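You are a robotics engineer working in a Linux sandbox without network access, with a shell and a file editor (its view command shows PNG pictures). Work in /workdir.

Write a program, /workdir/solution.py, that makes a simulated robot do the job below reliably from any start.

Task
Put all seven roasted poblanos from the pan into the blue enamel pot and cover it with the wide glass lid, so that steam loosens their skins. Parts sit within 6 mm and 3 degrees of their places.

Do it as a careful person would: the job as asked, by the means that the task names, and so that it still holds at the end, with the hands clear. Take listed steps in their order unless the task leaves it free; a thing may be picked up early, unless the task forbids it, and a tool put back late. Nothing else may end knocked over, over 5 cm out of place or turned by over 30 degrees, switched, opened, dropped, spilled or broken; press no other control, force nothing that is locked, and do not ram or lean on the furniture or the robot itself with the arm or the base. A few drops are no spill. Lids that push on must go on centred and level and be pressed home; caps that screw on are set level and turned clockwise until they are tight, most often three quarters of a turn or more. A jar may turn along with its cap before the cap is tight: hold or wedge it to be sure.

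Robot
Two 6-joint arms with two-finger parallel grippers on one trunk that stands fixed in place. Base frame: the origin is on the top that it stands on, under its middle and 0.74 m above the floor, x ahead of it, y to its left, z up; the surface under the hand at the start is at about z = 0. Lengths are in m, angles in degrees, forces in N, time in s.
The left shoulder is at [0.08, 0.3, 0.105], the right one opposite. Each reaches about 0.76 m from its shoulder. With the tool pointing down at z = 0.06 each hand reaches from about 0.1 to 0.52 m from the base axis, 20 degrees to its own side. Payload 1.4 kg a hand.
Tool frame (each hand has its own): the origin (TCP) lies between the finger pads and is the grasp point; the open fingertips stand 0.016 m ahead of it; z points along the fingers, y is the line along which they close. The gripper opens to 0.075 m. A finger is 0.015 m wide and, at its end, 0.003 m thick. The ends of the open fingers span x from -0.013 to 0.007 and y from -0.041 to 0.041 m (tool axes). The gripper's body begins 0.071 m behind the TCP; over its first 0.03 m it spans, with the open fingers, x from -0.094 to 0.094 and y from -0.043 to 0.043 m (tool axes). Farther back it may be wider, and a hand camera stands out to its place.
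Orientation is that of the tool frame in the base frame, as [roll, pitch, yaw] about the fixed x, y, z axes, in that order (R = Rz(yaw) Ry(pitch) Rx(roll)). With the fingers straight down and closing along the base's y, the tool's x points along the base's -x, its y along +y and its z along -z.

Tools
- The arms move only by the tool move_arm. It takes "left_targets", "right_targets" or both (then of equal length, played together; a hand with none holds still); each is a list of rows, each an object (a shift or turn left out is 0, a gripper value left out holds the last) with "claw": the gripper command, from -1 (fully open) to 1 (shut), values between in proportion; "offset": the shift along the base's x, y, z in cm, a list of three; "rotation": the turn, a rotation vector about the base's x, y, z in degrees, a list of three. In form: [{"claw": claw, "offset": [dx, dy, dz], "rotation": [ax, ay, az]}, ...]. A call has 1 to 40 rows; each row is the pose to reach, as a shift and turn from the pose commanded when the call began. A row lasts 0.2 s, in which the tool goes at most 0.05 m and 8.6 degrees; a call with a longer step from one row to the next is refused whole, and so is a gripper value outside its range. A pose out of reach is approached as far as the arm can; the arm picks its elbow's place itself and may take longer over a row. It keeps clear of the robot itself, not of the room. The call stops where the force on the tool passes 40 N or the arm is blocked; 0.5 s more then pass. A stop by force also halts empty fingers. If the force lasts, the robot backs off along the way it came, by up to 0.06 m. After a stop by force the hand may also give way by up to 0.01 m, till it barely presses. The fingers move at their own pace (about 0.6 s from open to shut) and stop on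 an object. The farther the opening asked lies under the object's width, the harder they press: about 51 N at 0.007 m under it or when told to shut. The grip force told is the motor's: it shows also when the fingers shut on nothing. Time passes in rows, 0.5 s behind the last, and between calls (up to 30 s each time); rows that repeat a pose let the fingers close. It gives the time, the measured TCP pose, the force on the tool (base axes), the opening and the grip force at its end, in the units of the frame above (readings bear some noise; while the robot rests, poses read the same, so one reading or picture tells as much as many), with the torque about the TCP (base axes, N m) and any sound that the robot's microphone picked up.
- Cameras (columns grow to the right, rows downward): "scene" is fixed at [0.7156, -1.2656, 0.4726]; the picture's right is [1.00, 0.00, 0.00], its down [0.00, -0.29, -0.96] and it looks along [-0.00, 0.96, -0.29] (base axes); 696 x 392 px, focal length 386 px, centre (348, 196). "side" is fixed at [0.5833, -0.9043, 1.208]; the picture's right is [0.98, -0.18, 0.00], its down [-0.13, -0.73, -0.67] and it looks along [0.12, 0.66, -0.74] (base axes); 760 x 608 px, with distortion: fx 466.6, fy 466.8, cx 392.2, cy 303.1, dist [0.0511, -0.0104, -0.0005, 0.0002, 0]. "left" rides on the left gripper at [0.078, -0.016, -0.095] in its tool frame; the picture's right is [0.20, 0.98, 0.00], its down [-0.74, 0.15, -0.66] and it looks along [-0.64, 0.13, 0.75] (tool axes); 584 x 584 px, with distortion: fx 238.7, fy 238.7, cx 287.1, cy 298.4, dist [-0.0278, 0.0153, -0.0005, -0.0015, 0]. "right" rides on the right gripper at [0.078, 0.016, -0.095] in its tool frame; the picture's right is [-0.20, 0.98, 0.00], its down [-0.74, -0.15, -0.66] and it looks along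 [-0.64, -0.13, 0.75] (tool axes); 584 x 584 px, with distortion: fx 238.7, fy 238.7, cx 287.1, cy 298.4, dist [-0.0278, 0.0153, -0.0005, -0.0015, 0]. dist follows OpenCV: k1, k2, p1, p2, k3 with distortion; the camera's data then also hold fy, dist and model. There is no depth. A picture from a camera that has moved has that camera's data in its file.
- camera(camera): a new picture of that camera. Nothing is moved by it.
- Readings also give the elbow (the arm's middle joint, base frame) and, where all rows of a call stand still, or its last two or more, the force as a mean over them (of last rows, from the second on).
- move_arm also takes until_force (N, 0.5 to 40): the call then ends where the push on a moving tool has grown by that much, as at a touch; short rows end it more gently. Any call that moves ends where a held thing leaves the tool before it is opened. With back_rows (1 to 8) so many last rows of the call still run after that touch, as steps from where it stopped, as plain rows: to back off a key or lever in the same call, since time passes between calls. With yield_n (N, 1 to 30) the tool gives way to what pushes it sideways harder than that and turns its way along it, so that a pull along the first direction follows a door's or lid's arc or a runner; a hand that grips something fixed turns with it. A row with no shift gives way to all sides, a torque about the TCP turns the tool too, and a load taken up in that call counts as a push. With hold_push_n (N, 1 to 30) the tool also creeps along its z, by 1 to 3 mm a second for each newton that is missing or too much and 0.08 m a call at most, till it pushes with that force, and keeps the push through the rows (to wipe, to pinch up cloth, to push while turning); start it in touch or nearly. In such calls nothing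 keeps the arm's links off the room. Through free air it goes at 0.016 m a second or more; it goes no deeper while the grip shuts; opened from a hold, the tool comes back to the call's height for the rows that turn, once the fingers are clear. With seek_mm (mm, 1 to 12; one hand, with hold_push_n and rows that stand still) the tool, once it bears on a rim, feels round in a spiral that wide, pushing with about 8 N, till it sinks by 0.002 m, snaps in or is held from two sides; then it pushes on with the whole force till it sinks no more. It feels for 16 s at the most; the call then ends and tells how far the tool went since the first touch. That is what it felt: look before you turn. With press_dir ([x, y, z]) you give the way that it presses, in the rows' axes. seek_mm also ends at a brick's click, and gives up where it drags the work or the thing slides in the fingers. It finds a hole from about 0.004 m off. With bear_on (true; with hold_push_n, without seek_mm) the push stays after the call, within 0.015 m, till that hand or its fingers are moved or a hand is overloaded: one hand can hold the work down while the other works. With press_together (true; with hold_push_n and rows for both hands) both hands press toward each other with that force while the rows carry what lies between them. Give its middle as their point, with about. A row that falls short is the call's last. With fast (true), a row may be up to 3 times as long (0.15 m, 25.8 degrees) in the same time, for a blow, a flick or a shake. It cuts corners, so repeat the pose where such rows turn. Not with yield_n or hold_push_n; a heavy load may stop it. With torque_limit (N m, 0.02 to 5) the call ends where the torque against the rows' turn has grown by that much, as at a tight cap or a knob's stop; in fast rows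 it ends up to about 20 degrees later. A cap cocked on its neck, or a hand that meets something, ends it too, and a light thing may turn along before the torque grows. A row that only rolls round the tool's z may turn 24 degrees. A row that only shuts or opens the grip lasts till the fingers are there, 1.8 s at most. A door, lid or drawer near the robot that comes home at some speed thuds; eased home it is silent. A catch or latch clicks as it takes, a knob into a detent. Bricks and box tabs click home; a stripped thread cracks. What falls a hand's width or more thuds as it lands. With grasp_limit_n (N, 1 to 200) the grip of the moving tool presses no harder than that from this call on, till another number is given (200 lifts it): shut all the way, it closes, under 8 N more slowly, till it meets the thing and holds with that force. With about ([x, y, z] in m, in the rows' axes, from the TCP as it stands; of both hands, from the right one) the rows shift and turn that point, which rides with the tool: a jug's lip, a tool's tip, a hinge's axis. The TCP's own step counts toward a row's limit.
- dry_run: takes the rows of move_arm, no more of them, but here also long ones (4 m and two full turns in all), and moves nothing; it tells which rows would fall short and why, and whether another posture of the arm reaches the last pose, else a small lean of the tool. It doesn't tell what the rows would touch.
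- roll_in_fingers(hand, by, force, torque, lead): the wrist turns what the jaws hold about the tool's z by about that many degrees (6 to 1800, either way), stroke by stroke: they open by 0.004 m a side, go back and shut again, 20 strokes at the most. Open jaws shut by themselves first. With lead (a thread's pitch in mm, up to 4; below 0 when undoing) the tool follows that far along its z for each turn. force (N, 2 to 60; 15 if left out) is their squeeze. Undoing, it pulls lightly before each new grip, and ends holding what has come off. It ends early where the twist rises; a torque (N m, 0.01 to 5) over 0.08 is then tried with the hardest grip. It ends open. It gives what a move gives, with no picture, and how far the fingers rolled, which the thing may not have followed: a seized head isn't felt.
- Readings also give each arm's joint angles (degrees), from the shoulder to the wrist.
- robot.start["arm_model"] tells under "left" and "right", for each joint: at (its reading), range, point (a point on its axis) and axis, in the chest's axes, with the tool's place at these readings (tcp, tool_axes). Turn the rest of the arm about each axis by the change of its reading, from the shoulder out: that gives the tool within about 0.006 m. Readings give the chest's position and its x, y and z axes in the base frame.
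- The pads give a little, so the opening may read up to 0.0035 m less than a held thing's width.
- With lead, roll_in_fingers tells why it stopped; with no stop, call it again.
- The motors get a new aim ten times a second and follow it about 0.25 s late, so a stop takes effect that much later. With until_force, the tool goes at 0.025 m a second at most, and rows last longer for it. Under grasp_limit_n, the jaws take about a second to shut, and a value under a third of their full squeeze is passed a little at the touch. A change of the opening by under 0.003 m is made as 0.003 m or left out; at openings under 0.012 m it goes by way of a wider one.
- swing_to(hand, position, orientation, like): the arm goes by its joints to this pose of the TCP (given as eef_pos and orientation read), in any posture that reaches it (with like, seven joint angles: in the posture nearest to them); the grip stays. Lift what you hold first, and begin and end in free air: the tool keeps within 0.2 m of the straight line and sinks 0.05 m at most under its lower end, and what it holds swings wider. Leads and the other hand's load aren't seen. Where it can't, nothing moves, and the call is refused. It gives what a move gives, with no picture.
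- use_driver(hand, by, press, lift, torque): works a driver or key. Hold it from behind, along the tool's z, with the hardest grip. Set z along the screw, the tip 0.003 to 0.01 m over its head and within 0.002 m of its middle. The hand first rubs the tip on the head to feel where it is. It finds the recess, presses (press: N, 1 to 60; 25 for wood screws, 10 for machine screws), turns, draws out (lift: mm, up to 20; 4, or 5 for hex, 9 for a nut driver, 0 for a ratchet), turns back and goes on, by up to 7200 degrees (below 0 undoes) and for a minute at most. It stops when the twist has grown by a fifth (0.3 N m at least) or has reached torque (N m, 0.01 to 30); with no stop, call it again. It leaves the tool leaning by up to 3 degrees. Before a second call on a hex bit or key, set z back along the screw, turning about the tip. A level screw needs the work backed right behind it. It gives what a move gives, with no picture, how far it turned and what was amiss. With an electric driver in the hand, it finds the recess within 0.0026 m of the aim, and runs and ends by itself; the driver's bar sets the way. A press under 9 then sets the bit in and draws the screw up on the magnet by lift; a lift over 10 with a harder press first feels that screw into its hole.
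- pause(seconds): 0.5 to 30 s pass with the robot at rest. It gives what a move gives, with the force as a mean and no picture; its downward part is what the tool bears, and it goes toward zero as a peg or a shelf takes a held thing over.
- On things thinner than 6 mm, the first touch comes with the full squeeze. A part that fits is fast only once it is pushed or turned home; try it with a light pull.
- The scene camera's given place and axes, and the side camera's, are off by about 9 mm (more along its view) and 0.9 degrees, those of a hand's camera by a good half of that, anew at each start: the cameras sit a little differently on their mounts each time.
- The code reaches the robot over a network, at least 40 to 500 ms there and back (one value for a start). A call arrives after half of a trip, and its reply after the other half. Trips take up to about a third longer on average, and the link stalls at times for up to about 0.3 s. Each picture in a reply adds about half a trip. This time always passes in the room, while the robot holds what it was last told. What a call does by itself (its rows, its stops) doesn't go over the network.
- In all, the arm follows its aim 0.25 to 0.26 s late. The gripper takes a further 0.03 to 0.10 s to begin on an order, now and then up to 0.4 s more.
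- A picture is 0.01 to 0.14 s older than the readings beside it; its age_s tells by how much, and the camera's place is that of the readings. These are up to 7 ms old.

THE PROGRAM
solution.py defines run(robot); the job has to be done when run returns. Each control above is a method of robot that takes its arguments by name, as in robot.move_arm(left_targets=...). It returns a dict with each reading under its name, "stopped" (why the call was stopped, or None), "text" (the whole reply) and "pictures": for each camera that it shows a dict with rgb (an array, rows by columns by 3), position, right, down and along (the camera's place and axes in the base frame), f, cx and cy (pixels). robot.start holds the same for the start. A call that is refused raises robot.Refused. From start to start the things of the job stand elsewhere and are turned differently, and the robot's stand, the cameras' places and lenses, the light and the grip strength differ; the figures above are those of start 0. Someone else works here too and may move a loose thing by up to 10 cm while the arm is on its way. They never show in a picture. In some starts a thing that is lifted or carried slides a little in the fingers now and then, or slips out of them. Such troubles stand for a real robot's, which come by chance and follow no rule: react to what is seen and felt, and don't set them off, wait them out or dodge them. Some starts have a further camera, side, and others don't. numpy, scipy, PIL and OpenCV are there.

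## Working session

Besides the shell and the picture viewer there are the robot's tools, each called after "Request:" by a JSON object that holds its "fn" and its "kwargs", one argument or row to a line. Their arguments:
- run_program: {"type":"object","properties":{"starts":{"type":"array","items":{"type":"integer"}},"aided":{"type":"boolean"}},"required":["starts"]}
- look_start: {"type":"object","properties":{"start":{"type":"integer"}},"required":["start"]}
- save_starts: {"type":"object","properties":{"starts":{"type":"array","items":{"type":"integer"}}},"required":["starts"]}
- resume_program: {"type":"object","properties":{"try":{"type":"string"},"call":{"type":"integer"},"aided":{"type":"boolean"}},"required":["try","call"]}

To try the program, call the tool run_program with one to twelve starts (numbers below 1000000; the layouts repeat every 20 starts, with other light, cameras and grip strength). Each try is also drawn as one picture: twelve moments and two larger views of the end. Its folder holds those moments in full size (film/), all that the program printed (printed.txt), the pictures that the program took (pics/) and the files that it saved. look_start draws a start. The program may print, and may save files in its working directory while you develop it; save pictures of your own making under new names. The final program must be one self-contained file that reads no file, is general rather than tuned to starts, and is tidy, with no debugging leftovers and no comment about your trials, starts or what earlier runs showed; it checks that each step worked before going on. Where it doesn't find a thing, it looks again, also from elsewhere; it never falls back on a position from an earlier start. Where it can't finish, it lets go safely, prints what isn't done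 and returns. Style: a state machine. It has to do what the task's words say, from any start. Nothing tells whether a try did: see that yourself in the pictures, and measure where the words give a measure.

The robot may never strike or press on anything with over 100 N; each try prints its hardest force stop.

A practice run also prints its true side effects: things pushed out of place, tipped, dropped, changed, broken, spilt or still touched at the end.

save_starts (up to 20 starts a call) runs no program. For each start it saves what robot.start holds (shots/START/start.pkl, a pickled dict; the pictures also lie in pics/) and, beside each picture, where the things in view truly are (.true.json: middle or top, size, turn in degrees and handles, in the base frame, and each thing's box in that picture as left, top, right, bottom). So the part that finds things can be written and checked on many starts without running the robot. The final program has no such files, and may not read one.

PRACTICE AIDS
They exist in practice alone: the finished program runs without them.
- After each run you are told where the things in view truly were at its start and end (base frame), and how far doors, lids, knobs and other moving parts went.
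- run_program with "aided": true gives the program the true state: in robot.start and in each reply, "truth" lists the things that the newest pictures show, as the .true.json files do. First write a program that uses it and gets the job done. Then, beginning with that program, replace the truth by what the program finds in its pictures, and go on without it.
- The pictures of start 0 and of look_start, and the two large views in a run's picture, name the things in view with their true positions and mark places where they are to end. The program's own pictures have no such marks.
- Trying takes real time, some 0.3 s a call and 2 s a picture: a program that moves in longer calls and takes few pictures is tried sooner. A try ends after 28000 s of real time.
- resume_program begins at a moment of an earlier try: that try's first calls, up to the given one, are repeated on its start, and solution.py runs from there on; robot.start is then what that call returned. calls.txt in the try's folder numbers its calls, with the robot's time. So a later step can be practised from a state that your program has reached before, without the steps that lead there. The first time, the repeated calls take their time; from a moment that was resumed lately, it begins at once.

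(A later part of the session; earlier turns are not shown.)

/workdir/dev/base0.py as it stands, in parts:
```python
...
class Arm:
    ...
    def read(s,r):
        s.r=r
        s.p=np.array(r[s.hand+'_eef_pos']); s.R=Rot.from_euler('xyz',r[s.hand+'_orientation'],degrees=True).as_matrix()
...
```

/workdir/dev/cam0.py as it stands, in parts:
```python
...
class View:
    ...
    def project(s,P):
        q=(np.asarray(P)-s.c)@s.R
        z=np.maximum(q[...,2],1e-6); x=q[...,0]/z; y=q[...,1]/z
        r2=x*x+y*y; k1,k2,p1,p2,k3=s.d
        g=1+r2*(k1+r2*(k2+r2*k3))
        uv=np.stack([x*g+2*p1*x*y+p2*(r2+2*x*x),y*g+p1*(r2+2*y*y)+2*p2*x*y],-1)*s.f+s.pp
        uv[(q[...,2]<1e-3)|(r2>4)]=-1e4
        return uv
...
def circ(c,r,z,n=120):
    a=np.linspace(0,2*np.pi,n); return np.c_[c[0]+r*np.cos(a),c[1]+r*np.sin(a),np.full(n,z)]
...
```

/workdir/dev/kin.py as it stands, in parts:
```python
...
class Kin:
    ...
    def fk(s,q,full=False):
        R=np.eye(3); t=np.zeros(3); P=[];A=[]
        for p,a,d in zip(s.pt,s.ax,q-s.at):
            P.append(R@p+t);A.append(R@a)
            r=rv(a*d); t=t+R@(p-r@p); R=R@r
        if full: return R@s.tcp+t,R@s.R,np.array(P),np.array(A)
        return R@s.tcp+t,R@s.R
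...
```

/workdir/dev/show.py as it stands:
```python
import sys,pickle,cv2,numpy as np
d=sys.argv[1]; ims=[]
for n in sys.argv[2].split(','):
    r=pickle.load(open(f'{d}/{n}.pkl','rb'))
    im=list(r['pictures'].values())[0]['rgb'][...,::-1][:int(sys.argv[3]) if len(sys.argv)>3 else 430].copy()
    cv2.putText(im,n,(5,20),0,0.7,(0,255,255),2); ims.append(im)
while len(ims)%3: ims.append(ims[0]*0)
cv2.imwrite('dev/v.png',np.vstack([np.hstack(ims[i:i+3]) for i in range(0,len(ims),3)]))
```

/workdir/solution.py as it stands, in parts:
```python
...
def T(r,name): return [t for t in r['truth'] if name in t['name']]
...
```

```bash
cd /workdir; grep -v '^$' runs/004_start5/printed.txt | sed -e 's/right cmd//; s/stop None \[\]//; s/rot err \[[^]]*\]//; s/size.*yaw/yaw/' | awk 'NR>8' | awk '/^--/{k=0} {k++; if(k==1||(k>=3&&k<=11)) print}' | cut -c1-130 | head -60; python3 dev/show.py runs/004_start5 a,b,c,p1,q1,r1 584
```

```text
-- {'name': 'roasted poblano', 'centre': [0.287, -0.318, 0.021], 'yaw': 23.0, 'tilt': 90, 'foot_top_z': [0.004, 0.037]} 5
 [ 0.287 -0.318  0.021] err mm [1.4 0.3 5. ]  F [0.1, -0.2, 1.5] w 0.075 0.0  t 28.3
 [ 0.287 -0.318  0.015] err mm [1.6 0.1 7. ]  F [0.2, 0.1, 5.5] w 0.075 0.0  t 29.6
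 [ 0.287 -0.318  0.009] err mm [ 1.6  0.2 12.6]  F [0.9, 0.7, 11.2] w 0.075 0.1  t 31.0
 [ 0.287 -0.318  0.003] err mm [ 1.6  0.1 18.2]  F [-0.8, 2.2, 18.0] w 0.075 0.2  t 32.3
 [ 0.287 -0.318 -0.003] err mm [ 1.2 -0.3 23.4]  F [-1.5, 3.2, 25.4] w 0.075 0.0  t 33.7
 [ 0.287 -0.318  0.007] err mm [ 1.4 -0.2 14.5]  F [0.4, 1.7, 15.1] w 0.075 0.0  t 35.0
 [ 0.287 -0.318  0.007] err mm [-7.6 -1.8 12.8]  F [-1.7, 1.9, 14.4] w 0.0495 4.6  t 38.2
 [ 0.287 -0.318  0.091] err mm [-2.1 -0.7 -8.3]  F [-0.7, 1.0, -3.1] w 0.0495 4.1  t 41.3
[([0.286, -0.318, 0.082], 79.0, 91)]
-- {'name': 'roasted poblano', 'centre': [0.37, -0.333, 0.021], 'yaw': -169.0, 'tilt': 90, 'foot_top_z': [0.004, 0.037]} 8
 [ 0.37  -0.333  0.021] err mm [ 2.6 -1.3  7.1]  F [1.1, -0.6, 1.9] w 0.075 0.0  t 51.6
 [ 0.37  -0.333  0.015] err mm [ 3.1 -1.1  7. ]  F [0.1, -0.7, 2.8] w 0.075 0.1  t 52.9
 [ 0.37  -0.333  0.009] err mm [ 3.2 -1.6 12.5]  F [0.2, -0.5, 6.2] w 0.075 0.0  t 54.2
 [ 0.37  -0.333  0.003] err mm [ 3.  -1.6 18.1]  F [2.7, 0.9, 12.2] w 0.075 0.0  t 55.6
 [ 0.37  -0.333 -0.003] err mm [ 2.9 -1.7 23.9]  F [2.2, 0.9, 15.0] w 0.075 0.1  t 56.9
 [ 0.37  -0.333  0.007] err mm [ 2.9 -1.7 14.3]  F [0.9, -0.2, 10.4] w 0.075 0.1  t 58.2
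 [ 0.37  -0.333  0.007] err mm [-5.6 -2.2 12.8]  F [-0.9, 0.2, 8.0] w 0.0447 7.5  t 61.6
 [ 0.37  -0.333  0.091] err mm [ -2.6  -0.1 -10.1]  F [0.3, -0.1, -3.0] w 0.0442 5.0  t 64.7
[([0.368, -0.332, 0.08], 39.0, 89)]
-- {'name': 'roasted poblano', 'centre': [0.456, -0.317, 0.021], 'yaw': 28.0, 'tilt': 90, 'foot_top_z': [0.004, 0.037]} 12
 [ 0.456 -0.317  0.021] err mm [ 3.  -1.1  9. ]  F [0.8, -0.2, 2.1] w 0.075 0.0  t 74.9
 [ 0.456 -0.317  0.015] err mm [ 3.2 -0.6  9.8]  F [0.6, -0.3, 2.3] w 0.075 0.0  t 76.2
 [ 0.456 -0.317  0.009] err mm [ 2.8 -0.8 12.8]  F [0.5, 0.1, 4.8] w 0.075 0.1  t 77.6
 [ 0.456 -0.317  0.003] err mm [ 2.8 -0.7 18.4]  F [1.5, -0.1, 7.8] w 0.075 0.1  t 78.9
 [ 0.456 -0.317 -0.003] err mm [ 2.6 -1.4 24.1]  F [2.8, 1.5, 12.2] w 0.075 0.0  t 80.2
 [ 0.456 -0.317  0.007] err mm [ 2.6 -1.7 14.6]  F [-0.6, 1.0, 8.6] w 0.075 0.1  t 81.6
 [ 0.456 -0.317  0.007] err mm [-1.5 -2.2 13.6]  F [1.5, 0.5, 6.8] w 0.048 8.6  t 84.9
 [ 0.456 -0.317  0.091] err mm [ -2.8  -0.5 -15.2]  F [-1.2, 0.1, -5.2] w 0.048 8.1  t 88.0
[([0.453, -0.316, 0.074], 166.0, 91)]
-- {'name': 'roasted poblano', 'centre': [0.252, -0.191, 0.021], 'yaw': -168.0, 'tilt': 90, 'foot_top_z': [0.004, 0.037]} 16
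 [ 0.252 -0.191  0.021] err mm [1.1 1.8 3.2]  F [1.6, -0.2, 3.2] w 0.075 0.0  t 99.2
 [ 0.252 -0.191  0.015] err mm [1.7 2.4 7.2]  F [1.3, 0.5, 6.1] w 0.0748 0.0  t 100.5
 [ 0.252 -0.191  0.009] err mm [ 1.6  2.5 12.9]  F [1.0, 0.1, 11.1] w 0.0748 0.1  t 101.9
 [ 0.252 -0.191  0.003] err mm [ 1.7  2.  18.4]  F [0.1, -0.3, 16.8] w 0.0748 0.1  t 103.2
 [ 0.252 -0.191 -0.003] err mm [ 1.6  2.  24.1]  F [1.1, 1.5, 22.5] w 0.0748 0.0  t 104.6
 [ 0.252 -0.191  0.007] err mm [ 1.7  1.8 14.6]  F [1.7, 1.4, 15.0] w 0.0748 0.1  t 105.9
 [ 0.252 -0.191  0.007] err mm [-9.7  1.4 12.9]  F [-2.4, 0.4, 14.2] w 0.044 14.1  t 109.7
 [ 0.252 -0.191  0.091] err mm [-3.  -0.4 -9.3]  F [0.6, 0.5, -3.1] w 0.0431 13.8  t 112.8
[([0.252, -0.193, 0.081], -32.0, 91)]
-- {'name': 'roasted poblano', 'centre': [0.332, -0.191, 0.021], 'yaw': -158.0, 'tilt': 90, 'foot_top_z': [0.004, 0.037]} 22
 [ 0.332 -0.191  0.021] err mm [1.3 0.8 6.3]  F [-0.4, 1.0, 2.3] w 0.075 0.1  t 123.0
 [ 0.332 -0.191  0.015] err mm [1.4 0.5 7.2]  F [0.5, 1.7, 4.1] w 0.075 0.1  t 124.3
 [ 0.332 -0.191  0.009] err mm [ 1.3  0.6 12.8]  F [1.4, 0.9, 8.1] w 0.075 0.1  t 125.7
 [ 0.332 -0.191  0.003] err mm [ 1.2  1.1 18.1]  F [0.4, 2.1, 12.4] w 0.075 0.0  t 127.0
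 [ 0.332 -0.191 -0.003] err mm [ 1.2  1.1 23.7]  F [0.3, 1.5, 17.2] w 0.075 0.1  t 128.3
 [ 0.332 -0.191  0.007] err mm [ 1.2  1.  14.2]  F [-0.3, 1.0, 11.5] w 0.075 0.0  t 129.7
 [ 0.332 -0.191  0.007] err mm [-5.6 -1.5 13.1]  F [-1.7, 0.3, 8.8] w 0.0429 17.6  t 132.8
 [ 0.332 -0.191  0.091] err mm [-3.1 -0.6 -9.2]  F [0.6, 0.3, -3.1] w 0.0425 18.5  t 135.9
[([0.331, -0.192, 0.081], -14.0, 90)]
-- {'name': 'roasted poblano', 'centre': [0.412, -0.175, 0.021], 'yaw': 13.0, 'tilt': 90, 'foot_top_z': [0.004, 0.037]} 30
 [ 0.412 -0.175  0.021] err mm [1.6 3.1 8.6]  F [-0.1, 0.5, 2.0] w 0.075 0.1  t 146.2
 [ 0.412 -0.175  0.015] err mm [1.7 3.2 8.9]  F [-0.2, 0.4, 2.3] w 0.075 0.1  t 147.6
 [ 0.412 -0.175  0.009] err mm [ 1.8  3.2 12.9]  F [0.4, 1.4, 5.2] w 0.075 0.0  t 148.9
 [ 0.412 -0.175  0.003] err mm [ 1.8  3.2 18.5]  F [1.6, 1.5, 10.0] w 0.075 0.0  t 150.3
 [ 0.412 -0.175 -0.003] err mm [ 1.8  3.5 24.2]  F [2.3, 2.1, 13.3] w 0.075 0.1  t 151.6
 [ 0.412 -0.175  0.007] err mm [ 1.8  3.3 14.7]  F [-1.8, 0.8, 7.8] w 0.075 0.1  t 152.9
 [ 0.412 -0.175  0.007] err mm [-2.   2.  13.4]  F [-3.4, -0.4, 5.8] w 0.0429 27.2  t 155.7
 [ 0.412 -0.175  0.091] err mm [ -2.7   0.8 -13.4]  F [0.1, 0.9, -2.5] w 0.0416 26.4  t 158.8
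[([0.409, -0.178, 0.076], -166.0, 89)]
```

View /workdir/dev/v.png

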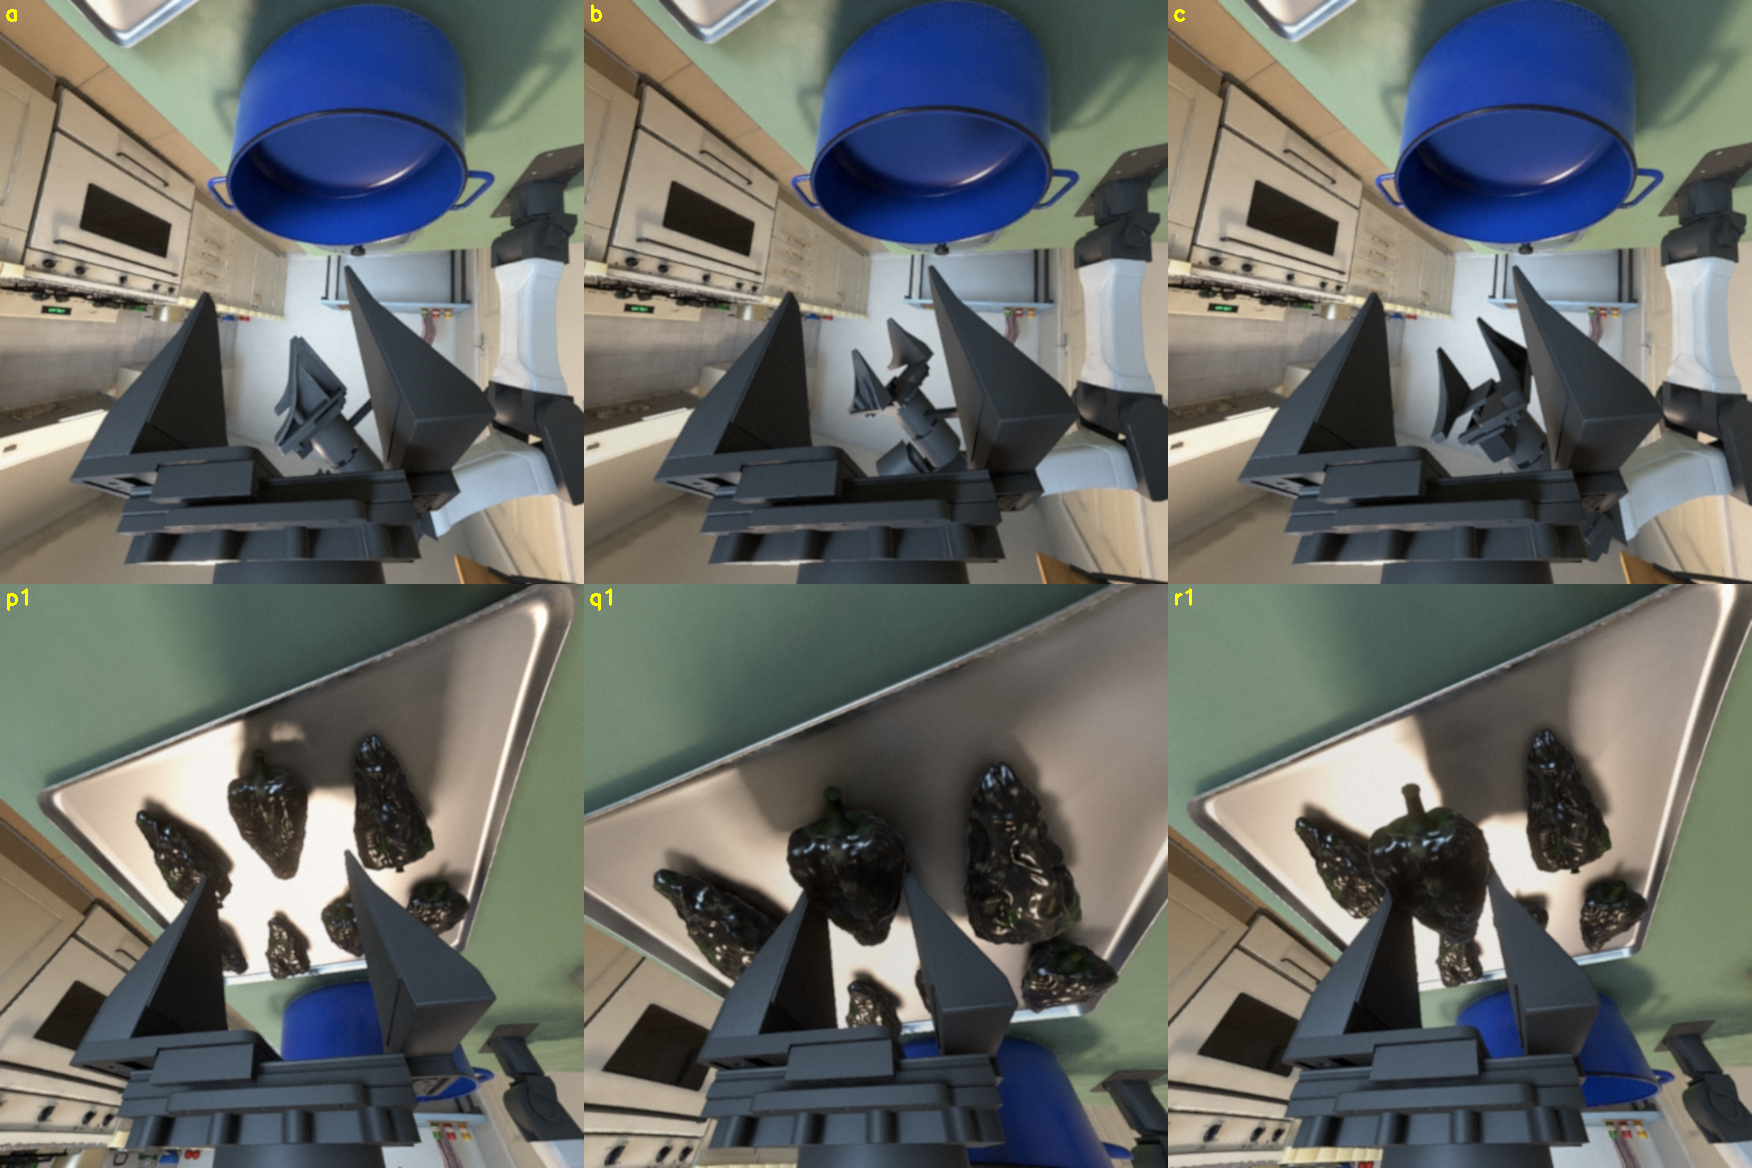

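```bash
cd /workdir; python3 - <<'E'
import sys; sys.path.insert(0,'dev')
from cam0 import *
from kin import *
for i in range(20):
    s=pickle.load(open(f'shots/{i}/start.pkl','rb'))
    out=[]
    for h in ('left','right'):
        p=s['pictures'][h]; v=View(p)
        R=Rot.from_euler('xyz',s[h+'_orientation'],degrees=True).as_matrix(); t=np.array(s[h+'_eef_pos'])
        out.append(f"{p['f']:.0f} {p['cx']:.0f},{p['cy']:.0f} {p['rgb'].shape[:2]} k1={p['dist'][0]:.3f} {np.round(R.T@(v.c-t),4)} {np.round(R.T@v.R[:,2],3)}")
    print(i,' | '.join(out))
E
```

```text
0 239 287,298 (584, 584) k1=-0.028 [ 0.0781 -0.0159 -0.0964] [-0.643  0.135  0.754] | 239 287,298 (584, 584) k1=-0.028 [ 0.078   0.0173 -0.0955] [-0.643 -0.131  0.754]
1 239 287,298 (584, 584) k1=-0.028 [ 0.0777 -0.016  -0.0962] [-0.643  0.134  0.755] | 239 287,298 (584, 584) k1=-0.028 [ 0.0778  0.017  -0.0953] [-0.643 -0.134  0.754]
2 239 287,298 (584, 584) k1=-0.028 [ 0.0779 -0.0164 -0.0958] [-0.643  0.135  0.754] | 239 287,298 (584, 584) k1=-0.028 [ 0.0779  0.0156 -0.0953] [-0.643 -0.132  0.754]
3 239 287,298 (584, 584) k1=-0.028 [ 0.0782 -0.0164 -0.0961] [-0.643  0.133  0.754] | 239 287,298 (584, 584) k1=-0.028 [ 0.0787  0.0158 -0.0951] [-0.644 -0.133  0.754]
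4 239 287,298 (584, 584) k1=-0.028 [ 0.0779 -0.016  -0.0955] [-0.643  0.132  0.754] | 239 287,298 (584, 584) k1=-0.028 [ 0.0775  0.0169 -0.0954] [-0.644 -0.135  0.753]
5 239 287,298 (584, 584) k1=-0.028 [ 0.0782 -0.0161 -0.096 ] [-0.642  0.133  0.755] | 239 287,298 (584, 584) k1=-0.028 [ 0.0783  0.0171 -0.0953] [-0.642 -0.133  0.755]
6 239 287,298 (584, 584) k1=-0.028 [ 0.0778 -0.0163 -0.096 ] [-0.643  0.133  0.754] | 239 287,298 (584, 584) k1=-0.028 [ 0.0771  0.0159 -0.0952] [-0.644 -0.133  0.754]
7 239 287,298 (584, 584) k1=-0.028 [ 0.078  -0.0163 -0.0961] [-0.643  0.133  0.754] | 239 287,298 (584, 584) k1=-0.028 [ 0.0786  0.0154 -0.0954] [-0.644 -0.133  0.753]
8 239 287,298 (584, 584) k1=-0.028 [ 0.0779 -0.0162 -0.0958] [-0.643  0.134  0.754] | 239 287,298 (584, 584) k1=-0.028 [ 0.0786  0.0156 -0.0954] [-0.643 -0.133  0.754]
9 239 287,298 (584, 584) k1=-0.028 [ 0.078  -0.0158 -0.0963] [-0.643  0.132  0.755] | 239 287,298 (584, 584) k1=-0.028 [ 0.077   0.0171 -0.0955] [-0.643 -0.134  0.754]
10 239 287,298 (584, 584) k1=-0.028 [ 0.0778 -0.0163 -0.0962] [-0.644  0.134  0.753] | 239 287,298 (584, 584) k1=-0.028 [ 0.0783  0.0171 -0.0954] [-0.645 -0.132  0.753]
11 239 287,298 (584, 584) k1=-0.028 [ 0.0782 -0.0161 -0.0959] [-0.642  0.135  0.755] | 239 287,298 (584, 584) k1=-0.028 [ 0.0786  0.0165 -0.0956] [-0.641 -0.133  0.756]
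12 239 287,298 (584, 584) k1=-0.028 [ 0.0779 -0.0159 -0.0961] [-0.643  0.133  0.754] | 239 287,298 (584, 584) k1=-0.028 [ 0.0769  0.0164 -0.0959] [-0.642 -0.134  0.755]
13 239 287,298 (584, 584) k1=-0.028 [ 0.0776 -0.0163 -0.0963] [-0.644  0.135  0.753] | 239 287,298 (584, 584) k1=-0.028 [ 0.0769  0.0155 -0.0957] [-0.644 -0.132  0.754]
14 239 287,298 (584, 584) k1=-0.028 [ 0.0778 -0.0164 -0.096 ] [-0.643  0.133  0.755] | 239 287,298 (584, 584) k1=-0.028 [ 0.0767  0.0154 -0.0957] [-0.642 -0.133  0.755]
15 239 287,298 (584, 584) k1=-0.028 [ 0.0778 -0.016  -0.096 ] [-0.643  0.133  0.754] | 239 287,298 (584, 584) k1=-0.028 [ 0.0772  0.0172 -0.0954] [-0.643 -0.134  0.754]
16 239 287,298 (584, 584) k1=-0.028 [ 0.0779 -0.0161 -0.0958] [-0.642  0.134  0.755] | 239 287,298 (584, 584) k1=-0.028 [ 0.0785  0.0167 -0.0955] [-0.643 -0.132  0.755]
17 239 287,298 (584, 584) k1=-0.028 [ 0.0781 -0.016  -0.0958] [-0.643  0.134  0.754] | 239 287,298 (584, 584) k1=-0.028 [ 0.0783  0.017  -0.0953] [-0.642 -0.134  0.755]
18 239 287,298 (584, 584) k1=-0.028 [ 0.078  -0.0162 -0.0963] [-0.644  0.134  0.753] | 239 287,298 (584, 584) k1=-0.028 [ 0.0778  0.0152 -0.0955] [-0.644 -0.133  0.753]
19 239 287,298 (584, 584) k1=-0.028 [ 0.0781 -0.0163 -0.0958] [-0.642  0.133  0.755] | 239 287,298 (584, 584) k1=-0.028 [ 0.0787  0.0163 -0.0954] [-0.642 -0.134  0.755]
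```

```bash
cd /workdir; python3 - <<'E'
import sys; sys.path.insert(0,'dev')
from cam0 import *
r=pickle.load(open('runs/004_start5/a.pkl','rb'))
im=r['pictures']['right']['rgb'][240:480,60:520,::-1]
im=(255*(im/255.)**0.6).astype(np.uint8)
im=cv2.resize(im,None,fx=3,fy=3,interpolation=cv2.INTER_CUBIC)
for x in range(100,520,50): cv2.putText(im,str(x),((x-60)*3,12),0,0.4,(0,0,255)); cv2.line(im,((x-60)*3,0),((x-60)*3,25),(0,0,255))
for y in range(250,480,25): cv2.putText(im,str(y),(0,(y-240)*3),0,0.4,(0,0,255)); cv2.line(im,(0,(y-240)*3),(40,(y-240)*3),(0,0,255))
cv2.imwrite('dev/v.png',im)
E
```

```text
(no output)
```

View /workdir/dev/v.png

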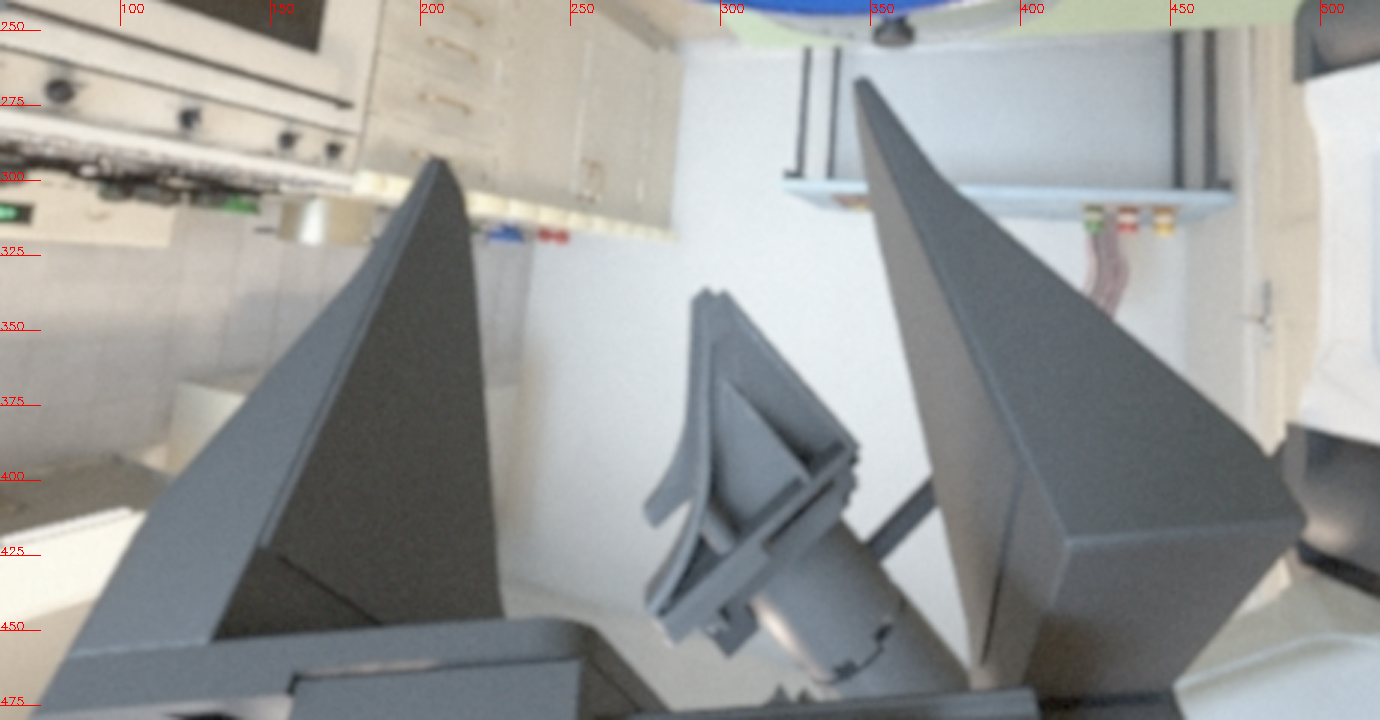

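```bash
cd /workdir; cat > dev/findview.py <<'E'
import sys; sys.path.insert(0,'dev')
from cam0 import *
from kin import *
st=pickle.load(open('shots/1/start.pkl','rb'))
def search(hand,pts,zmin,n=40000,seed=0,extra=None):
    K=Kin(st,hand); v=View(st['pictures'][hand])
    Rt=Rot.from_euler('xyz',st[hand+'_orientation'],degrees=True).as_matrix(); t=np.array(st[hand+'_eef_pos'])
    mc=Rt.T@(v.c-t); mR=Rt.T@v.R
    rng=np.random.default_rng(seed)
    lo,hi=K.rng[:,0]+np.radians(4),K.rng[:,1]-np.radians(4)
    lo[2]=np.radians(35); lo[1]=np.radians(-25); lo[0]=-1.2;hi[0]=1.2
    def cost(q):
        p,R=K.fk(q); v.c=p+R@mc; v.R=R@mR
        uv=v.project(pts)
        out=np.maximum(0,np.abs(uv[:,0]-292)-260).max()+np.maximum(0,30-uv[:,1]).max()+np.maximum(0,uv[:,1]-250).max()
        d=pts-v.c; el=np.degrees(np.arccos(-d[:,2]/np.linalg.norm(d,axis=1)))
        c=out*0.5+el.max()+1000*max(0,zmin-min(p[2],v.c[2]-0.03))+20*np.linalg.norm(d.mean(0))
        if extra: c+=extra(p,R,v)
        return c
    from scipy.optimize import differential_evolution
    r=differential_evolution(cost,list(zip(lo,hi)),seed=seed,maxiter=80,popsize=10,polish=False)
    q=r.x; cost(q); p,R=K.fk(q)
    z=R[:,2]
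    print(hand,'cost',round(r.fun,1),'q',np.round(np.degrees(q)),'tcp',np.round(p,3),'cam',np.round(v.c,3),'tilt',round(np.degrees(np.arccos(-z[2]))),'az',round(np.degrees(np.arctan2(z[1],z[0]))),'look az',round(np.degrees(np.arctan2(-R[1,0],-R[0,0]))))
if __name__=='__main__':
  for c in [(0.385,-0.27)]:
    pts=np.array([[c[0]+a*.19,c[1]+b*.2,0.02] for a in(-1,1) for b in (-1,1)])
    for s in range(3): search('right',pts,0.22,seed=s)
  for c in [(0.35,0.08),(0.4,0.13),(0.26,0.0),(0.4,-0.02)]:
    print(c)
    search('right',circ(c,0.145,0.11,12),0.17)
  print('lid')
  search('left',circ((0.4,0.41),0.22,0.01,12),0.15)
  search('left',circ((0.35,0.08),0.145,0.11,12),0.2)
E
python3 dev/findview.py
```

```text
right cost 107.1 q [ 66. -12.  94.  84. 123.  95.] tcp [ 0.217 -0.083  0.225] cam [ 0.118 -0.022  0.269] tilt 35 az -4 look az -39
right cost 10071.1 q [-22.  -5.  95. -41.  65.  93.] tcp [ 0.468 -0.346  0.566] cam [ 0.383 -0.279  0.504] tilt 126 az 10 look az -91
right cost 96.0 q [-61. -24. 104.  84.  60. 113.] tcp [ 0.266 -0.429  0.26 ] cam [ 0.281 -0.436  0.383] tilt 33 az 3 look az -168
(0.35, 0.08)
right cost 49.7 q [17. -7. 62. 81. 69. 99.] tcp [ 0.326 -0.114  0.407] cam [ 0.26  -0.098  0.511] tilt 48 az 46 look az -65
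(0.4, 0.13)
right cost 48.3 q [ 29.   7.  44.  84.  81. 112.] tcp [ 0.365 -0.057  0.413] cam [ 0.304 -0.033  0.519] tilt 45 az 41 look az -72
(0.26, 0.0)
right cost 61.6 q [ 58. -25.  69.  84. 101. -67.] tcp [ 0.229 -0.163  0.41 ] cam [ 0.209 -0.282  0.437] tilt 53 az 45 look az 125
(0.4, -0.02)
right cost 48.1 q [  7. -16.  68.  84.  77. 109.] tcp [ 0.321 -0.188  0.4  ] cam [ 0.272 -0.149  0.507] tilt 45 az 26 look az -88
lid
left cost 78.1 q [ 46. -21. 104.  83. 129.  69.] tcp [0.253 0.204 0.217] cam [0.152 0.134 0.238] tilt 41 az 26 look az 28
left cost 62.6 q [ 40. -25.  67.  84.  84.  47.] tcp [0.183 0.131 0.405] cam [0.064 0.157 0.432] tilt 55 az -48 look az 17
```

```bash
cd /workdir; cat > dev/p1_geom.py <<'E'
import cv2
import numpy as np
from scipy import ndimage
from scipy.spatial.transform import Rotation

UP = np.array([0.0, 0.0, 1.0])
TOOL_DOWN = np.diag([-1.0, 1.0, -1.0])


def turn(rotvec):
    return Rotation.from_rotvec(rotvec).as_matrix()


def turn_between(start, end):
    return Rotation.from_matrix(end @ start.T).as_rotvec()


def unit(v):
    return v / np.maximum(np.linalg.norm(v, axis=-1, keepdims=True), 1e-12)


def heading(angle):
    return np.array([np.cos(angle), np.sin(angle), 0.0])


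def tool_axes(yaw, lean=0.0, toward=0.0):
    """Fingers down with the camera facing `yaw`, then leant by `lean` to the side `toward`."""
    return turn(lean * np.cross(heading(toward), UP)) @ turn(yaw * UP) @ TOOL_DOWN


class View:
    """A picture and the camera that took it."""

    def __init__(self, rgb, eye, axes, matrix, dist):
        self.rgb, self.eye, self.axes, self.matrix, self.dist = rgb, eye, axes, matrix, dist

    @classmethod
    def of(cls, picture):
        axes = np.array([picture["right"], picture["down"], picture["along"]], float).T
        matrix = np.array([[picture["f"], 0, picture["cx"]],
                           [0, picture.get("fy", picture["f"]), picture["cy"]], [0, 0, 1.0]])
        return cls(np.asarray(picture["rgb"]), np.array(picture["position"], float),
                   Rotation.from_matrix(axes).as_matrix(), matrix,
                   np.array(picture.get("dist", np.zeros(5)), float))

    def placed(self, eye, axes):
        return View(self.rgb, eye, axes, self.matrix, self.dist)

    def project(self, points):
        """Pixels of points; those behind or far beside the camera land far outside."""
        local = (np.asarray(points) - self.eye) @ self.axes
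        depth = np.maximum(local[..., 2], 1e-6)
        x, y = local[..., 0] / depth, local[..., 1] / depth
        r2 = x * x + y * y
        lost = r2 > 4.0
        r2 = np.minimum(r2, 4.0)
        k1, k2, p1, p2, k3 = self.dist
        radial = 1 + r2 * (k1 + r2 * (k2 + r2 * k3))
        pixels = np.stack([x * radial + 2 * p1 * x * y + p2 * (r2 + 2 * x * x),
                           y * radial + p1 * (r2 + 2 * y * y) + 2 * p2 * x * y], -1)
        pixels = pixels * np.diag(self.matrix)[:2] + self.matrix[:2, 2]
        pixels[lost] = -5000.0
        return pixels

    def rays(self, pixels):
        flat = cv2.undistortPoints(np.asarray(pixels, float).reshape(-1, 1, 2), self.matrix, self.dist)
        flat = flat.reshape(-1, 2)
        return unit(np.c_[flat, np.ones(len(flat))] @ self.axes.T)

    def inside(self, pixels, border=0):
        rows, cols = self.rgb.shape[:2]
        return ((pixels[..., 0] >= border) & (pixels[..., 0] <= cols - 1 - border)
                & (pixels[..., 1] >= border) & (pixels[..., 1] <= rows - 1 - border))


def sample(image, pixels, outside=None):
    """Values of an image at a two-dimensional grid of pixels."""
    grid = np.ascontiguousarray(pixels, np.float32)
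    if outside is None:
        return cv2.remap(image, grid, None, cv2.INTER_LINEAR, borderMode=cv2.BORDER_REPLICATE)
    return cv2.remap(image, grid, None, cv2.INTER_LINEAR, borderMode=cv2.BORDER_CONSTANT,
                     borderValue=outside)


class Chain:
    """Kinematics of one arm's six joints."""

    MARGIN = np.radians(3.5)
    STRAIGHT_ELBOW = np.radians(34)

    def __init__(self, start, side):
        model = start["arm_model"][side]
        self.used = [i for i, (low, high) in enumerate(model["range"]) if high > low]
        chest = np.array(start["chest position"], float)
        self.home = np.radians(model["at"])[self.used]
        self.points = np.array(model["point"])[self.used] + chest
        self.axes = unit(np.array(model["axis"])[self.used])
        self.tcp = np.array(model["tcp"]) + chest
        self.tool = Rotation.from_matrix(np.array(model["tool_axes"]).T).as_matrix()
        self.limits = np.radians(model["range"])[self.used].T
        self.low, self.high = self.limits[0] + self.MARGIN, self.limits[1] - self.MARGIN
        self.low[2] = self.STRAIGHT_ELBOW
        self.foot = self.points[0]

    def links(self, joints):
        turned, shift = np.eye(3), np.zeros(3)
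        points, axes = [], []
        for point, axis, step in zip(self.points, self.axes, turn(self.axes * (joints - self.home)[:, None])):
            points.append(turned @ point + shift)
            axes.append(turned @ axis)
            shift = shift + turned @ (point - step @ point)
            turned = turned @ step
        return turned @ self.tcp + shift, turned @ self.tool, np.array(points), np.array(axes)

    def pose(self, joints):
        return self.links(joints)[:2]

    def bearing(self, point):
        return np.arctan2(point[1] - self.foot[1], point[0] - self.foot[0])

    def solve(self, position, axes, seed=None, free=False):
        """Joints for a pose, or None if it is out of reach. `free` ignores the joints' limits."""
        if seed is None:
            seed = self.seed(position, axes)
        joints = np.array(seed, float)
        for _ in range(40):
            at, tool, points, joint_axes = self.links(joints)
            error = np.r_[position - at, 0.2 * turn_between(tool, axes)]
            if np.linalg.norm(error) < 2e-5:
                break
            jacobian = np.vstack([np.cross(joint_axes, at - points).T, 0.2 * joint_axes.T])
            step = np.linalg.solve(jacobian.T @ jacobian + 2e-5 * np.eye(6), jacobian.T @ error)
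            joints += step * min(1.0, 0.4 / np.abs(step).max())
            if joints[2] < 0.3:
                break
        if free:
            return joints
        joints[5] = (joints[5] + np.pi) % (2 * np.pi) - np.pi
        within = np.all(joints >= self.low) and np.all(joints <= self.high)
        return joints if within and np.linalg.norm(error) < 1e-3 else None

    def seed(self, position, axes):
        bearing = self.bearing(position)
        facing = np.arctan2(axes[1, 1], axes[0, 1]) - np.pi / 2
        roll = (facing - bearing + np.pi) % (2 * np.pi) - np.pi
        up = np.sign(self.axes[0, 2])
        return np.array([up * bearing, 0.4, 1.3, 1.2, np.pi / 2, -up * roll])

    def leaning(self, position, yaw, least=0.0, most=np.radians(56)):
        """Joints for the least outward lean that reaches a position, or None."""
        for lean in np.arange(least, most + 1e-6, np.radians(2)):
            joints = self.solve(position, tool_axes(yaw, lean, self.bearing(position)))
            if joints is not None:
                return joints
        return None
E
cat > dev/t1.py <<'E'
import sys,pickle,time; sys.path.insert(0,'dev')
exec(open('dev/p1_geom.py').read())
st=pickle.load(open('shots/0/start.pkl','rb'))
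for side in ('left','right'):
    K=Chain(st,side); print(np.degrees(K.home),K.axes[0],K.axes[5])
    y=0.3 if side=='left' else -0.3
    for p,yaw in [((0.35,y+0.1,0.1),1.2),((0.35,y-0.1,0.25),-1.2)]:
        t=time.time(); q=K.leaning(np.array(p),yaw); print(np.degrees(q).round(),np.degrees(K.seed(np.array(p),tool_axes(yaw))).round(),time.time()-t)
E
python3 dev/t1.py
```

```text
[ 0.5  25.2  77.87 77.61 89.31  0.76] [ 0.  0. -1.] [0.01199949 0.01189949 0.9998572 ]
[-25.  14.  94.  72.  90.  44.] [-19.  23.  74.  69.  90.  50.] 0.0010924339294433594
[ 26.   2.  74.  84.  92. -43.] [ 19.  23.  74.  69.  90. -50.] 0.00746464729309082
[-51.07   3.37 100.43  76.55  90.45 -50.37] [0. 0. 1.] [-9.89951469e-03 -1.99990196e-04 -9.99950979e-01]
[ 25.  14.  94.  72.  90. -44.] [ 19.  23.  74.  69.  90. -50.] 0.0006966590881347656
[-26.   2.  74.  84.  88.  43.] [-19.  23.  74.  69.  90.  50.] 0.007285118103027344
```

```bash
cd /workdir; cat > dev/collect1.py <<'E'

import pickle
class A:
    def __init__(s,robot,side):
        s.robot=robot;s.side=side;s.K=Chain(robot.start,side);s.q=s.K.home.copy();s.read(robot.start);s.qc=s.q.copy();s.log=[]
        v=View.of(robot.start['pictures'][side]); s.mc=s.R.T@(v.eye-s.p); s.mR=s.R.T@v.axes; s.v0=v
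    def read(s,r):
        s.r=r;s.p=np.array(r[s.side+'_eef_pos']);s.R=Rotation.from_euler('xyz',r[s.side+'_orientation'],degrees=True).as_matrix()
        s.q=s.K.solve(s.p,s.R,np.radians(r[s.side+'_joint angles'])[s.K.used],free=True)
    def go(s,q,step=0.035,hold=1,claw=None,**kw):
        p0,R0=s.K.pose(s.qc)
        for n in range(1,39):
            P=[s.K.pose(s.qc+(q-s.qc)*k/n) for k in range(n+1)]
            if all(np.linalg.norm(a[0]-b[0])<step and np.linalg.norm(turn_between(a[1],b[1]))<np.radians(8) for a,b in zip(P,P[1:])): break
        rows=[dict(offset=(100*(p-p0)).tolist(),rotation=np.degrees(turn_between(R0,R)).tolist()) for p,R in P[1:]+[P[-1]]*hold]
        if claw is not None:
            for r in rows: r['claw']=claw
        q0=s.q
        r=s.robot.move_arm(**{s.side+'_targets':rows},**kw); s.read(r); s.qc=q.copy()
        s.log.append((q0,q,s.q,np.radians(r[s.side+'_joint angles'])[s.K.used],s.p-s.K.pose(q)[0],r[s.side+'_ft_force']))
        if r['stopped']: print(r['stopped']); s.qc=s.q.copy()
    def to(s,p,yaw,least=0,**kw):
        q=s.K.leaning(np.array(p,float),np.radians(yaw),np.radians(least))
        if q is None: print('unreachable',p,yaw); return
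        s.go(q,**kw)
    def gaze(s,eye,target,row=135):
        ray=s.v0.placed(np.zeros(3),s.mR).rays([[292,row]])[0]
        d=unit(np.array(target)-eye)
        base=Rotation.align_vectors([d,np.cross(UP,d)],[ray,[0,1,0]],[np.inf,1])[0].as_matrix()
        for roll in sorted(range(-150,151,5),key=abs):
            R=turn(d*np.radians(roll))@base
            q=s.K.solve(eye-R@s.mc,R)
            if q is not None: print('gaze roll',roll,np.degrees(q).round(),s.K.pose(q)[0].round(3)); return q
        print('no gaze')
    def snap(s,name):
        r=s.robot.camera(camera=s.side); r['reading']={k:v for k,v in s.r.items() if k not in('pictures','truth')}
        pickle.dump(r,open(name+'.pkl','wb')); return r
def T(r,name): return [t for t in r['truth'] if name in t['name']]
E
cat dev/p1_geom.py dev/collect1.py > dev/t2.py; cat >> dev/t2.py <<'E'
class Rb: start=pickle.load(open('shots/0/start.pkl','rb'))
R=A(Rb,'right');L=A(Rb,'left')
for pot in [(0.35,0.08),(0.4,0.13),(0.26,0.0),(0.4,-0.02),(0.45,0.22),(0.3,-0.1)]:
    c=np.r_[pot,0.08]; print(pot)
    b=R.K.bearing(c)
    for db,D,h in [(30,0.30,0.32),(30,0.3,0.38),(50,0.3,0.36),(20,0.2,0.4)]:
        R.gaze(c-heading(b+np.radians(db))*D+UP*(h-0.08),c)
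print('pan')
for eye,t in [((0.2,-0.45,0.36),(0.39,-0.28,0)),((0.22,-0.1,0.36),(0.39,-0.28,0)),((0.15,-0.28,0.33),(0.37,-0.28,0)),((0.25,-0.28,0.4),(0.39,-0.28,0))]:
    R.gaze(np.array(eye),t)
print('lid')
for eye,t in [((0.15,0.36,0.3),(0.38,0.41,0)),((0.2,0.25,0.3),(0.4,0.41,0)),((0.15,0.36,0.22),(0.38,0.41,0))]:
    L.gaze(np.array(eye),t)
E
python3 dev/t2.py
```

```text
(0.35, 0.08)
gaze roll -10 [ 26.   5.  61.  84.  54. -57.] [ 0.332 -0.095  0.309]
gaze roll -65 [  36.  -15.   77.   83.   66. -101.] [ 0.272 -0.107  0.337]
no gaze
gaze roll -85 [ 64.  -2.  67.  83.  92. -92.] [ 0.25  -0.021  0.324]
(0.4, 0.13)
gaze roll -15 [ 31.  17.  47.  82.  58. -55.] [ 0.374 -0.044  0.309]
gaze roll -55 [ 40.   4.  56.  84.  68. -88.] [ 0.328 -0.051  0.343]
no gaze
gaze roll -90 [ 61.  10.  56.  82.  91. -99.] [0.296 0.027 0.321]
(0.26, 0.0)
no gaze
no gaze
no gaze
no gaze
(0.4, -0.02)
gaze roll -20 [ 11.  -7.  74.  84.  54. -68.] [ 0.332 -0.183  0.309]
no gaze
no gaze
gaze roll -85 [ 53. -10.  74.  84.  93. -90.] [ 0.28  -0.095  0.324]
(0.45, 0.22)
gaze roll -40 [ 42.  27.  38.  75.  65. -70.] [0.399 0.045 0.304]
gaze roll -65 [ 45.  24.  34.  84.  71. -94.] [0.374 0.032 0.337]
no gaze
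gaze roll 140 [ 28.  32.  41.  82.  61. 100.] [0.421 0.022 0.279]
(0.3, -0.1)
no gaze
no gaze
no gaze
no gaze
pan
no gaze
no gaze
no gaze
no gaze
lid
gaze roll 0 [-31. -21.  92.  79.  78. -17.] [0.263 0.396 0.259]
gaze roll 0 [ -1. -20.  91.  79. 108.  32.] [0.286 0.333 0.264]
gaze roll 0 [-34. -33. 117.  58.  74. -17.] [0.267 0.397 0.198]
```

```bash
cd /workdir; python3 - <<'E'
s=open('dev/collect1.py').read()
a=s.index('    def gaze'); b=s.index('    def snap')
s=s[:a]+'''    def gaze(s,points,eye,floor):
        from scipy.optimize import least_squares
        def misfit(q):
            p,R=s.K.pose(q); c=p+R@s.mc
            d=unit((points-c)@(R@s.mR))
            side=np.arctan2(d[:,0],d[:,2]); up=np.arctan2(-d[:,1],d[:,2])
            over=np.r_[np.abs(side)-np.radians(46),up-np.radians(48),np.radians(10)-up]
            return np.r_[np.maximum(over,0)/0.03,(c-eye)/0.05,max(0,floor-min(p[2]-0.03,c[2]-0.03))/0.004,0.6*q[5]]
        best=None
        b=s.K.bearing(points.mean(0))
        for roll in (-1.2,0,1.2):
            q0=np.clip([np.sign(s.K.axes[0,2])*b,-0.1,1.3,1.4,np.pi/2,roll],s.K.low+.01,s.K.high-.01)
            r=least_squares(misfit,q0,bounds=(s.K.low,s.K.high),max_nfev=40,ftol=1e-4)
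            if best is None or r.cost<best.cost: best=r
        q=best.x; p,R=s.K.pose(q)
        print('gaze',round(best.cost,1),np.degrees(q).round(),p.round(3),(p+R@s.mc).round(3),'over',np.round(np.degrees(misfit(q)[:-5].max()*0.03),1))
        return q
'''+s[b:]+'''
def ring(c,r,z,n=10):
    a=np.arange(n)*2*np.pi/n; return np.c_[c[0]+r*np.cos(a),c[1]+r*np.sin(a),np.full(n,z)]
'''
open('dev/collect1.py','w').write(s)
E
cat dev/p1_geom.py dev/collect1.py > dev/t2.py; cat >> dev/t2.py <<'E'
class Rb: start=pickle.load(open('shots/0/start.pkl','rb'))
R=A(Rb,'right');L=A(Rb,'left')
import time;t0=time.time()
for pot in [(0.35,0.08),(0.4,0.13),(0.26,0.0),(0.4,-0.02),(0.45,0.22),(0.3,-0.1)]:
    c=np.r_[pot,0.]; print(pot)
    b=R.K.bearing(c)
    R.gaze(np.vstack([ring(c,.145,0.15),ring(c,.14,0)]),c-heading(np.radians(80))*0.32+UP*0.33,0.22)
    R.gaze(np.vstack([ring(c,.145,0.11)]),c-heading(b)*0.15+UP*0.33,0.17)
print('pan',time.time()-t0)
for eye in [(0.3,-0.48,0.34),(0.3,-0.1,0.34),(0.18,-0.28,0.33)]:
    R.gaze(ring((0.39,-0.28),0.22,0.02),np.array(eye),0.22)
print('lid')
for eye in [(0.15,0.36,0.3),(0.2,0.25,0.3),(0.2,0.5,0.25)]:
    L.gaze(ring((0.4,0.41),0.22,0.02),np.array(eye),0.15)
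E
python3 dev/t2.py
```

```text
(0.35, 0.08)
gaze 0.3 [ 25.  -3.  68.  84.  65. -57.] [ 0.32  -0.135  0.307] [ 0.286 -0.252  0.332] over 0.3
gaze 1.0 [ 54.  17.  51.  84.  91. -11.] [ 0.288 -0.002  0.275] [ 0.218 -0.094  0.322] over 0.2
(0.4, 0.13)
gaze 0.2 [ 30.  13.  51.  84.  67. -53.] [ 0.369 -0.084  0.306] [ 0.337 -0.202  0.331] over 0.3
gaze 1.3 [ 53.  31.  34.  83.  90. -12.] [0.335 0.048 0.259] [ 0.264 -0.046  0.299] over 0.2
(0.26, 0.0)
gaze 0.9 [ 19. -36.  91.  84.  67. -64.] [ 0.214 -0.215  0.309] [ 0.171 -0.331  0.326] over 1.0
gaze 0.9 [58. -8. 77. 84. 91. -8.] [ 0.205 -0.087  0.279] [ 0.137 -0.179  0.328] over 0.3
(0.4, -0.02)
gaze 0.7 [ -1.  -6.  72.  84.  53. -86.] [ 0.367 -0.244  0.313] [ 0.329 -0.361  0.329] over 0.6
gaze 1.1 [ 43.   8.  61.  84.  89. -21.] [ 0.313 -0.082  0.28 ] [ 0.239 -0.169  0.329] over 0.4
(0.45, 0.22)
gaze 0.3 [ 39.  27.  34.  79.  73. -53.] [0.409 0.003 0.305] [ 0.383 -0.118  0.325] over 0.2
gaze 2.7 [ 60.  36.  34.  68. 102. -41.] [0.374 0.111 0.269] [ 0.328 -0.002  0.296] over 0.4
(0.3, -0.1)
gaze 2.7 [ 71. -75. 102.  84. 109. -88.] [ 0.157 -0.309  0.336] [ 0.16  -0.431  0.36 ] over 1.6
gaze 1.2 [ 46. -21.  88.  84.  90. -19.] [ 0.214 -0.164  0.272] [ 0.139 -0.252  0.318] over 0.5
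pan 0.8628292083740234
gaze 11.5 [-45. -29. 100.  84.  62. -83.] [ 0.228 -0.415  0.249] [ 0.118 -0.462  0.283] over 3.4
gaze 12.8 [ 50. -26.  97.  84. 115.  55.] [ 0.213 -0.178  0.248] [ 0.098 -0.148  0.286] over 3.1
gaze 4.6 [ 18. -46. 105.  84.  93.  19.] [ 0.172 -0.258  0.25 ] [ 0.052 -0.249  0.283] over 1.4
lid
gaze 1.5 [-28. -37. 101.  84.  84. -21.] [0.188 0.367 0.25 ] [0.075 0.331 0.289] over 0.5
gaze 2.0 [ 28. -30. 101.  84. 113.  30.] [0.225 0.264 0.24 ] [0.112 0.225 0.277] over 0.8
gaze 3.3 [-68. -12. 101.  84.  52. -95.] [0.211 0.498 0.196] [0.094 0.533 0.223] over 0.7
```

```bash
cd /workdir; cat dev/p1_geom.py dev/collect1.py > solution.py; cat >> solution.py <<'E'
def run(robot):
    R=A(robot,'right'); L=A(robot,'left')
    lid=np.array(T(robot.start,'lid')[0]['centre']); pot=np.array(T(robot.start,'pot')[0]['centre']); c=pot*[1,1,0]
    R.to(R.p*[1,1,0]+[0,0.02,0.25],0); L.to(L.p*[1,1,0]+[0,0.04,0.2],0)
    R.go(R.gaze(ring((0.39,-0.28),0.2,0.02),np.array([0.2,-0.3,0.33]),0.21)); R.snap('pan0')
    L.go(L.gaze(ring((0.4,0.41),0.2,0.02),np.array([0.17,0.36,0.3]),0.15)); L.snap('lid0')
    peps=T(robot.start,'poblano')
    for i in (0,3,5):
        if i>=len(peps): continue
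        t=peps[i]; p=np.array(t['centre']); yaw=(t['yaw']+90)%180-90+72
        if np.degrees(R.K.bearing(p))<yaw-100: yaw-=180
        R.to(p+[0,0,0.13],yaw); R.to(p+[0,0,0.085],yaw); R.snap(f'pep{i}a'); R.to(p+[0,0,0.045],yaw); R.snap(f'pep{i}b'); R.to(p+[0,0,0.13],yaw)
    R.to([0.33,-0.28,0.22],0)
    b=R.K.bearing(c)
    R.go(R.gaze(ring(c,.145,0.11),c-heading(b)*0.15+UP*0.33,0.17)); R.snap('pot0')
    R.to(c-heading(b)*0.03+UP*0.19,np.degrees(b)+60); R.snap('pot1')
    R.go(R.gaze(np.vstack([ring(c,.145,0.15),ring(c,.14,0)]),c-heading(np.radians(80))*0.32+UP*0.33,0.22)); R.snap('obs0')
    k=lid*[1,1,0]+[0,0,0.052]; b=L.K.bearing(k); d=np.degrees(b)
    L.to(k-heading(b)*0.08+UP*0.08,d,18); L.snap('lid1')
    L.to(k+UP*0.05,d,22); L.snap('lid2')
    L.to(k-UP*0.006,d,22,step=0.012); L.snap('lid3')
    L.go(L.qc,claw=1,hold=4); L.snap('lid4')
    L.to(k+UP*0.15,d,22,step=0.015)
    goal=c+UP*0.205; d=np.degrees(L.K.bearing(c))
    L.to(goal,d,22,step=0.02); r=R.snap('obs1')
    for i,z in enumerate((0.195,0.19)):
        e=pot-np.array(T(r,'lid')[0]['centre']); goal=goal+e*[1,1,0]; goal[2]=z
        L.to(goal,d,22,hold=2); r=R.snap(f'obs{2+i}'); print(T(r,'lid'),pot)
    for z in (0.175,0.16,0.15):
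        goal[2]=z; L.to(goal,d,22,hold=2,step=0.006); r=R.snap(f'obs_{int(z*1000)}'); print(z,L.p,L.r['left_ft_force'],[(t['centre'],t['tilt']) for t in T(r,'lid')])
    L.go(L.qc,claw=-1,hold=3); L.to(goal+UP*0.06,d,22); r=R.snap('obs9'); L.snap('lid9'); print('end',[(t['centre'],t['tilt']) for t in T(r,'lid')],pot)
    pickle.dump((R.log,L.log),open('log.pkl','wb'))
E
```

```text
(no output)
```

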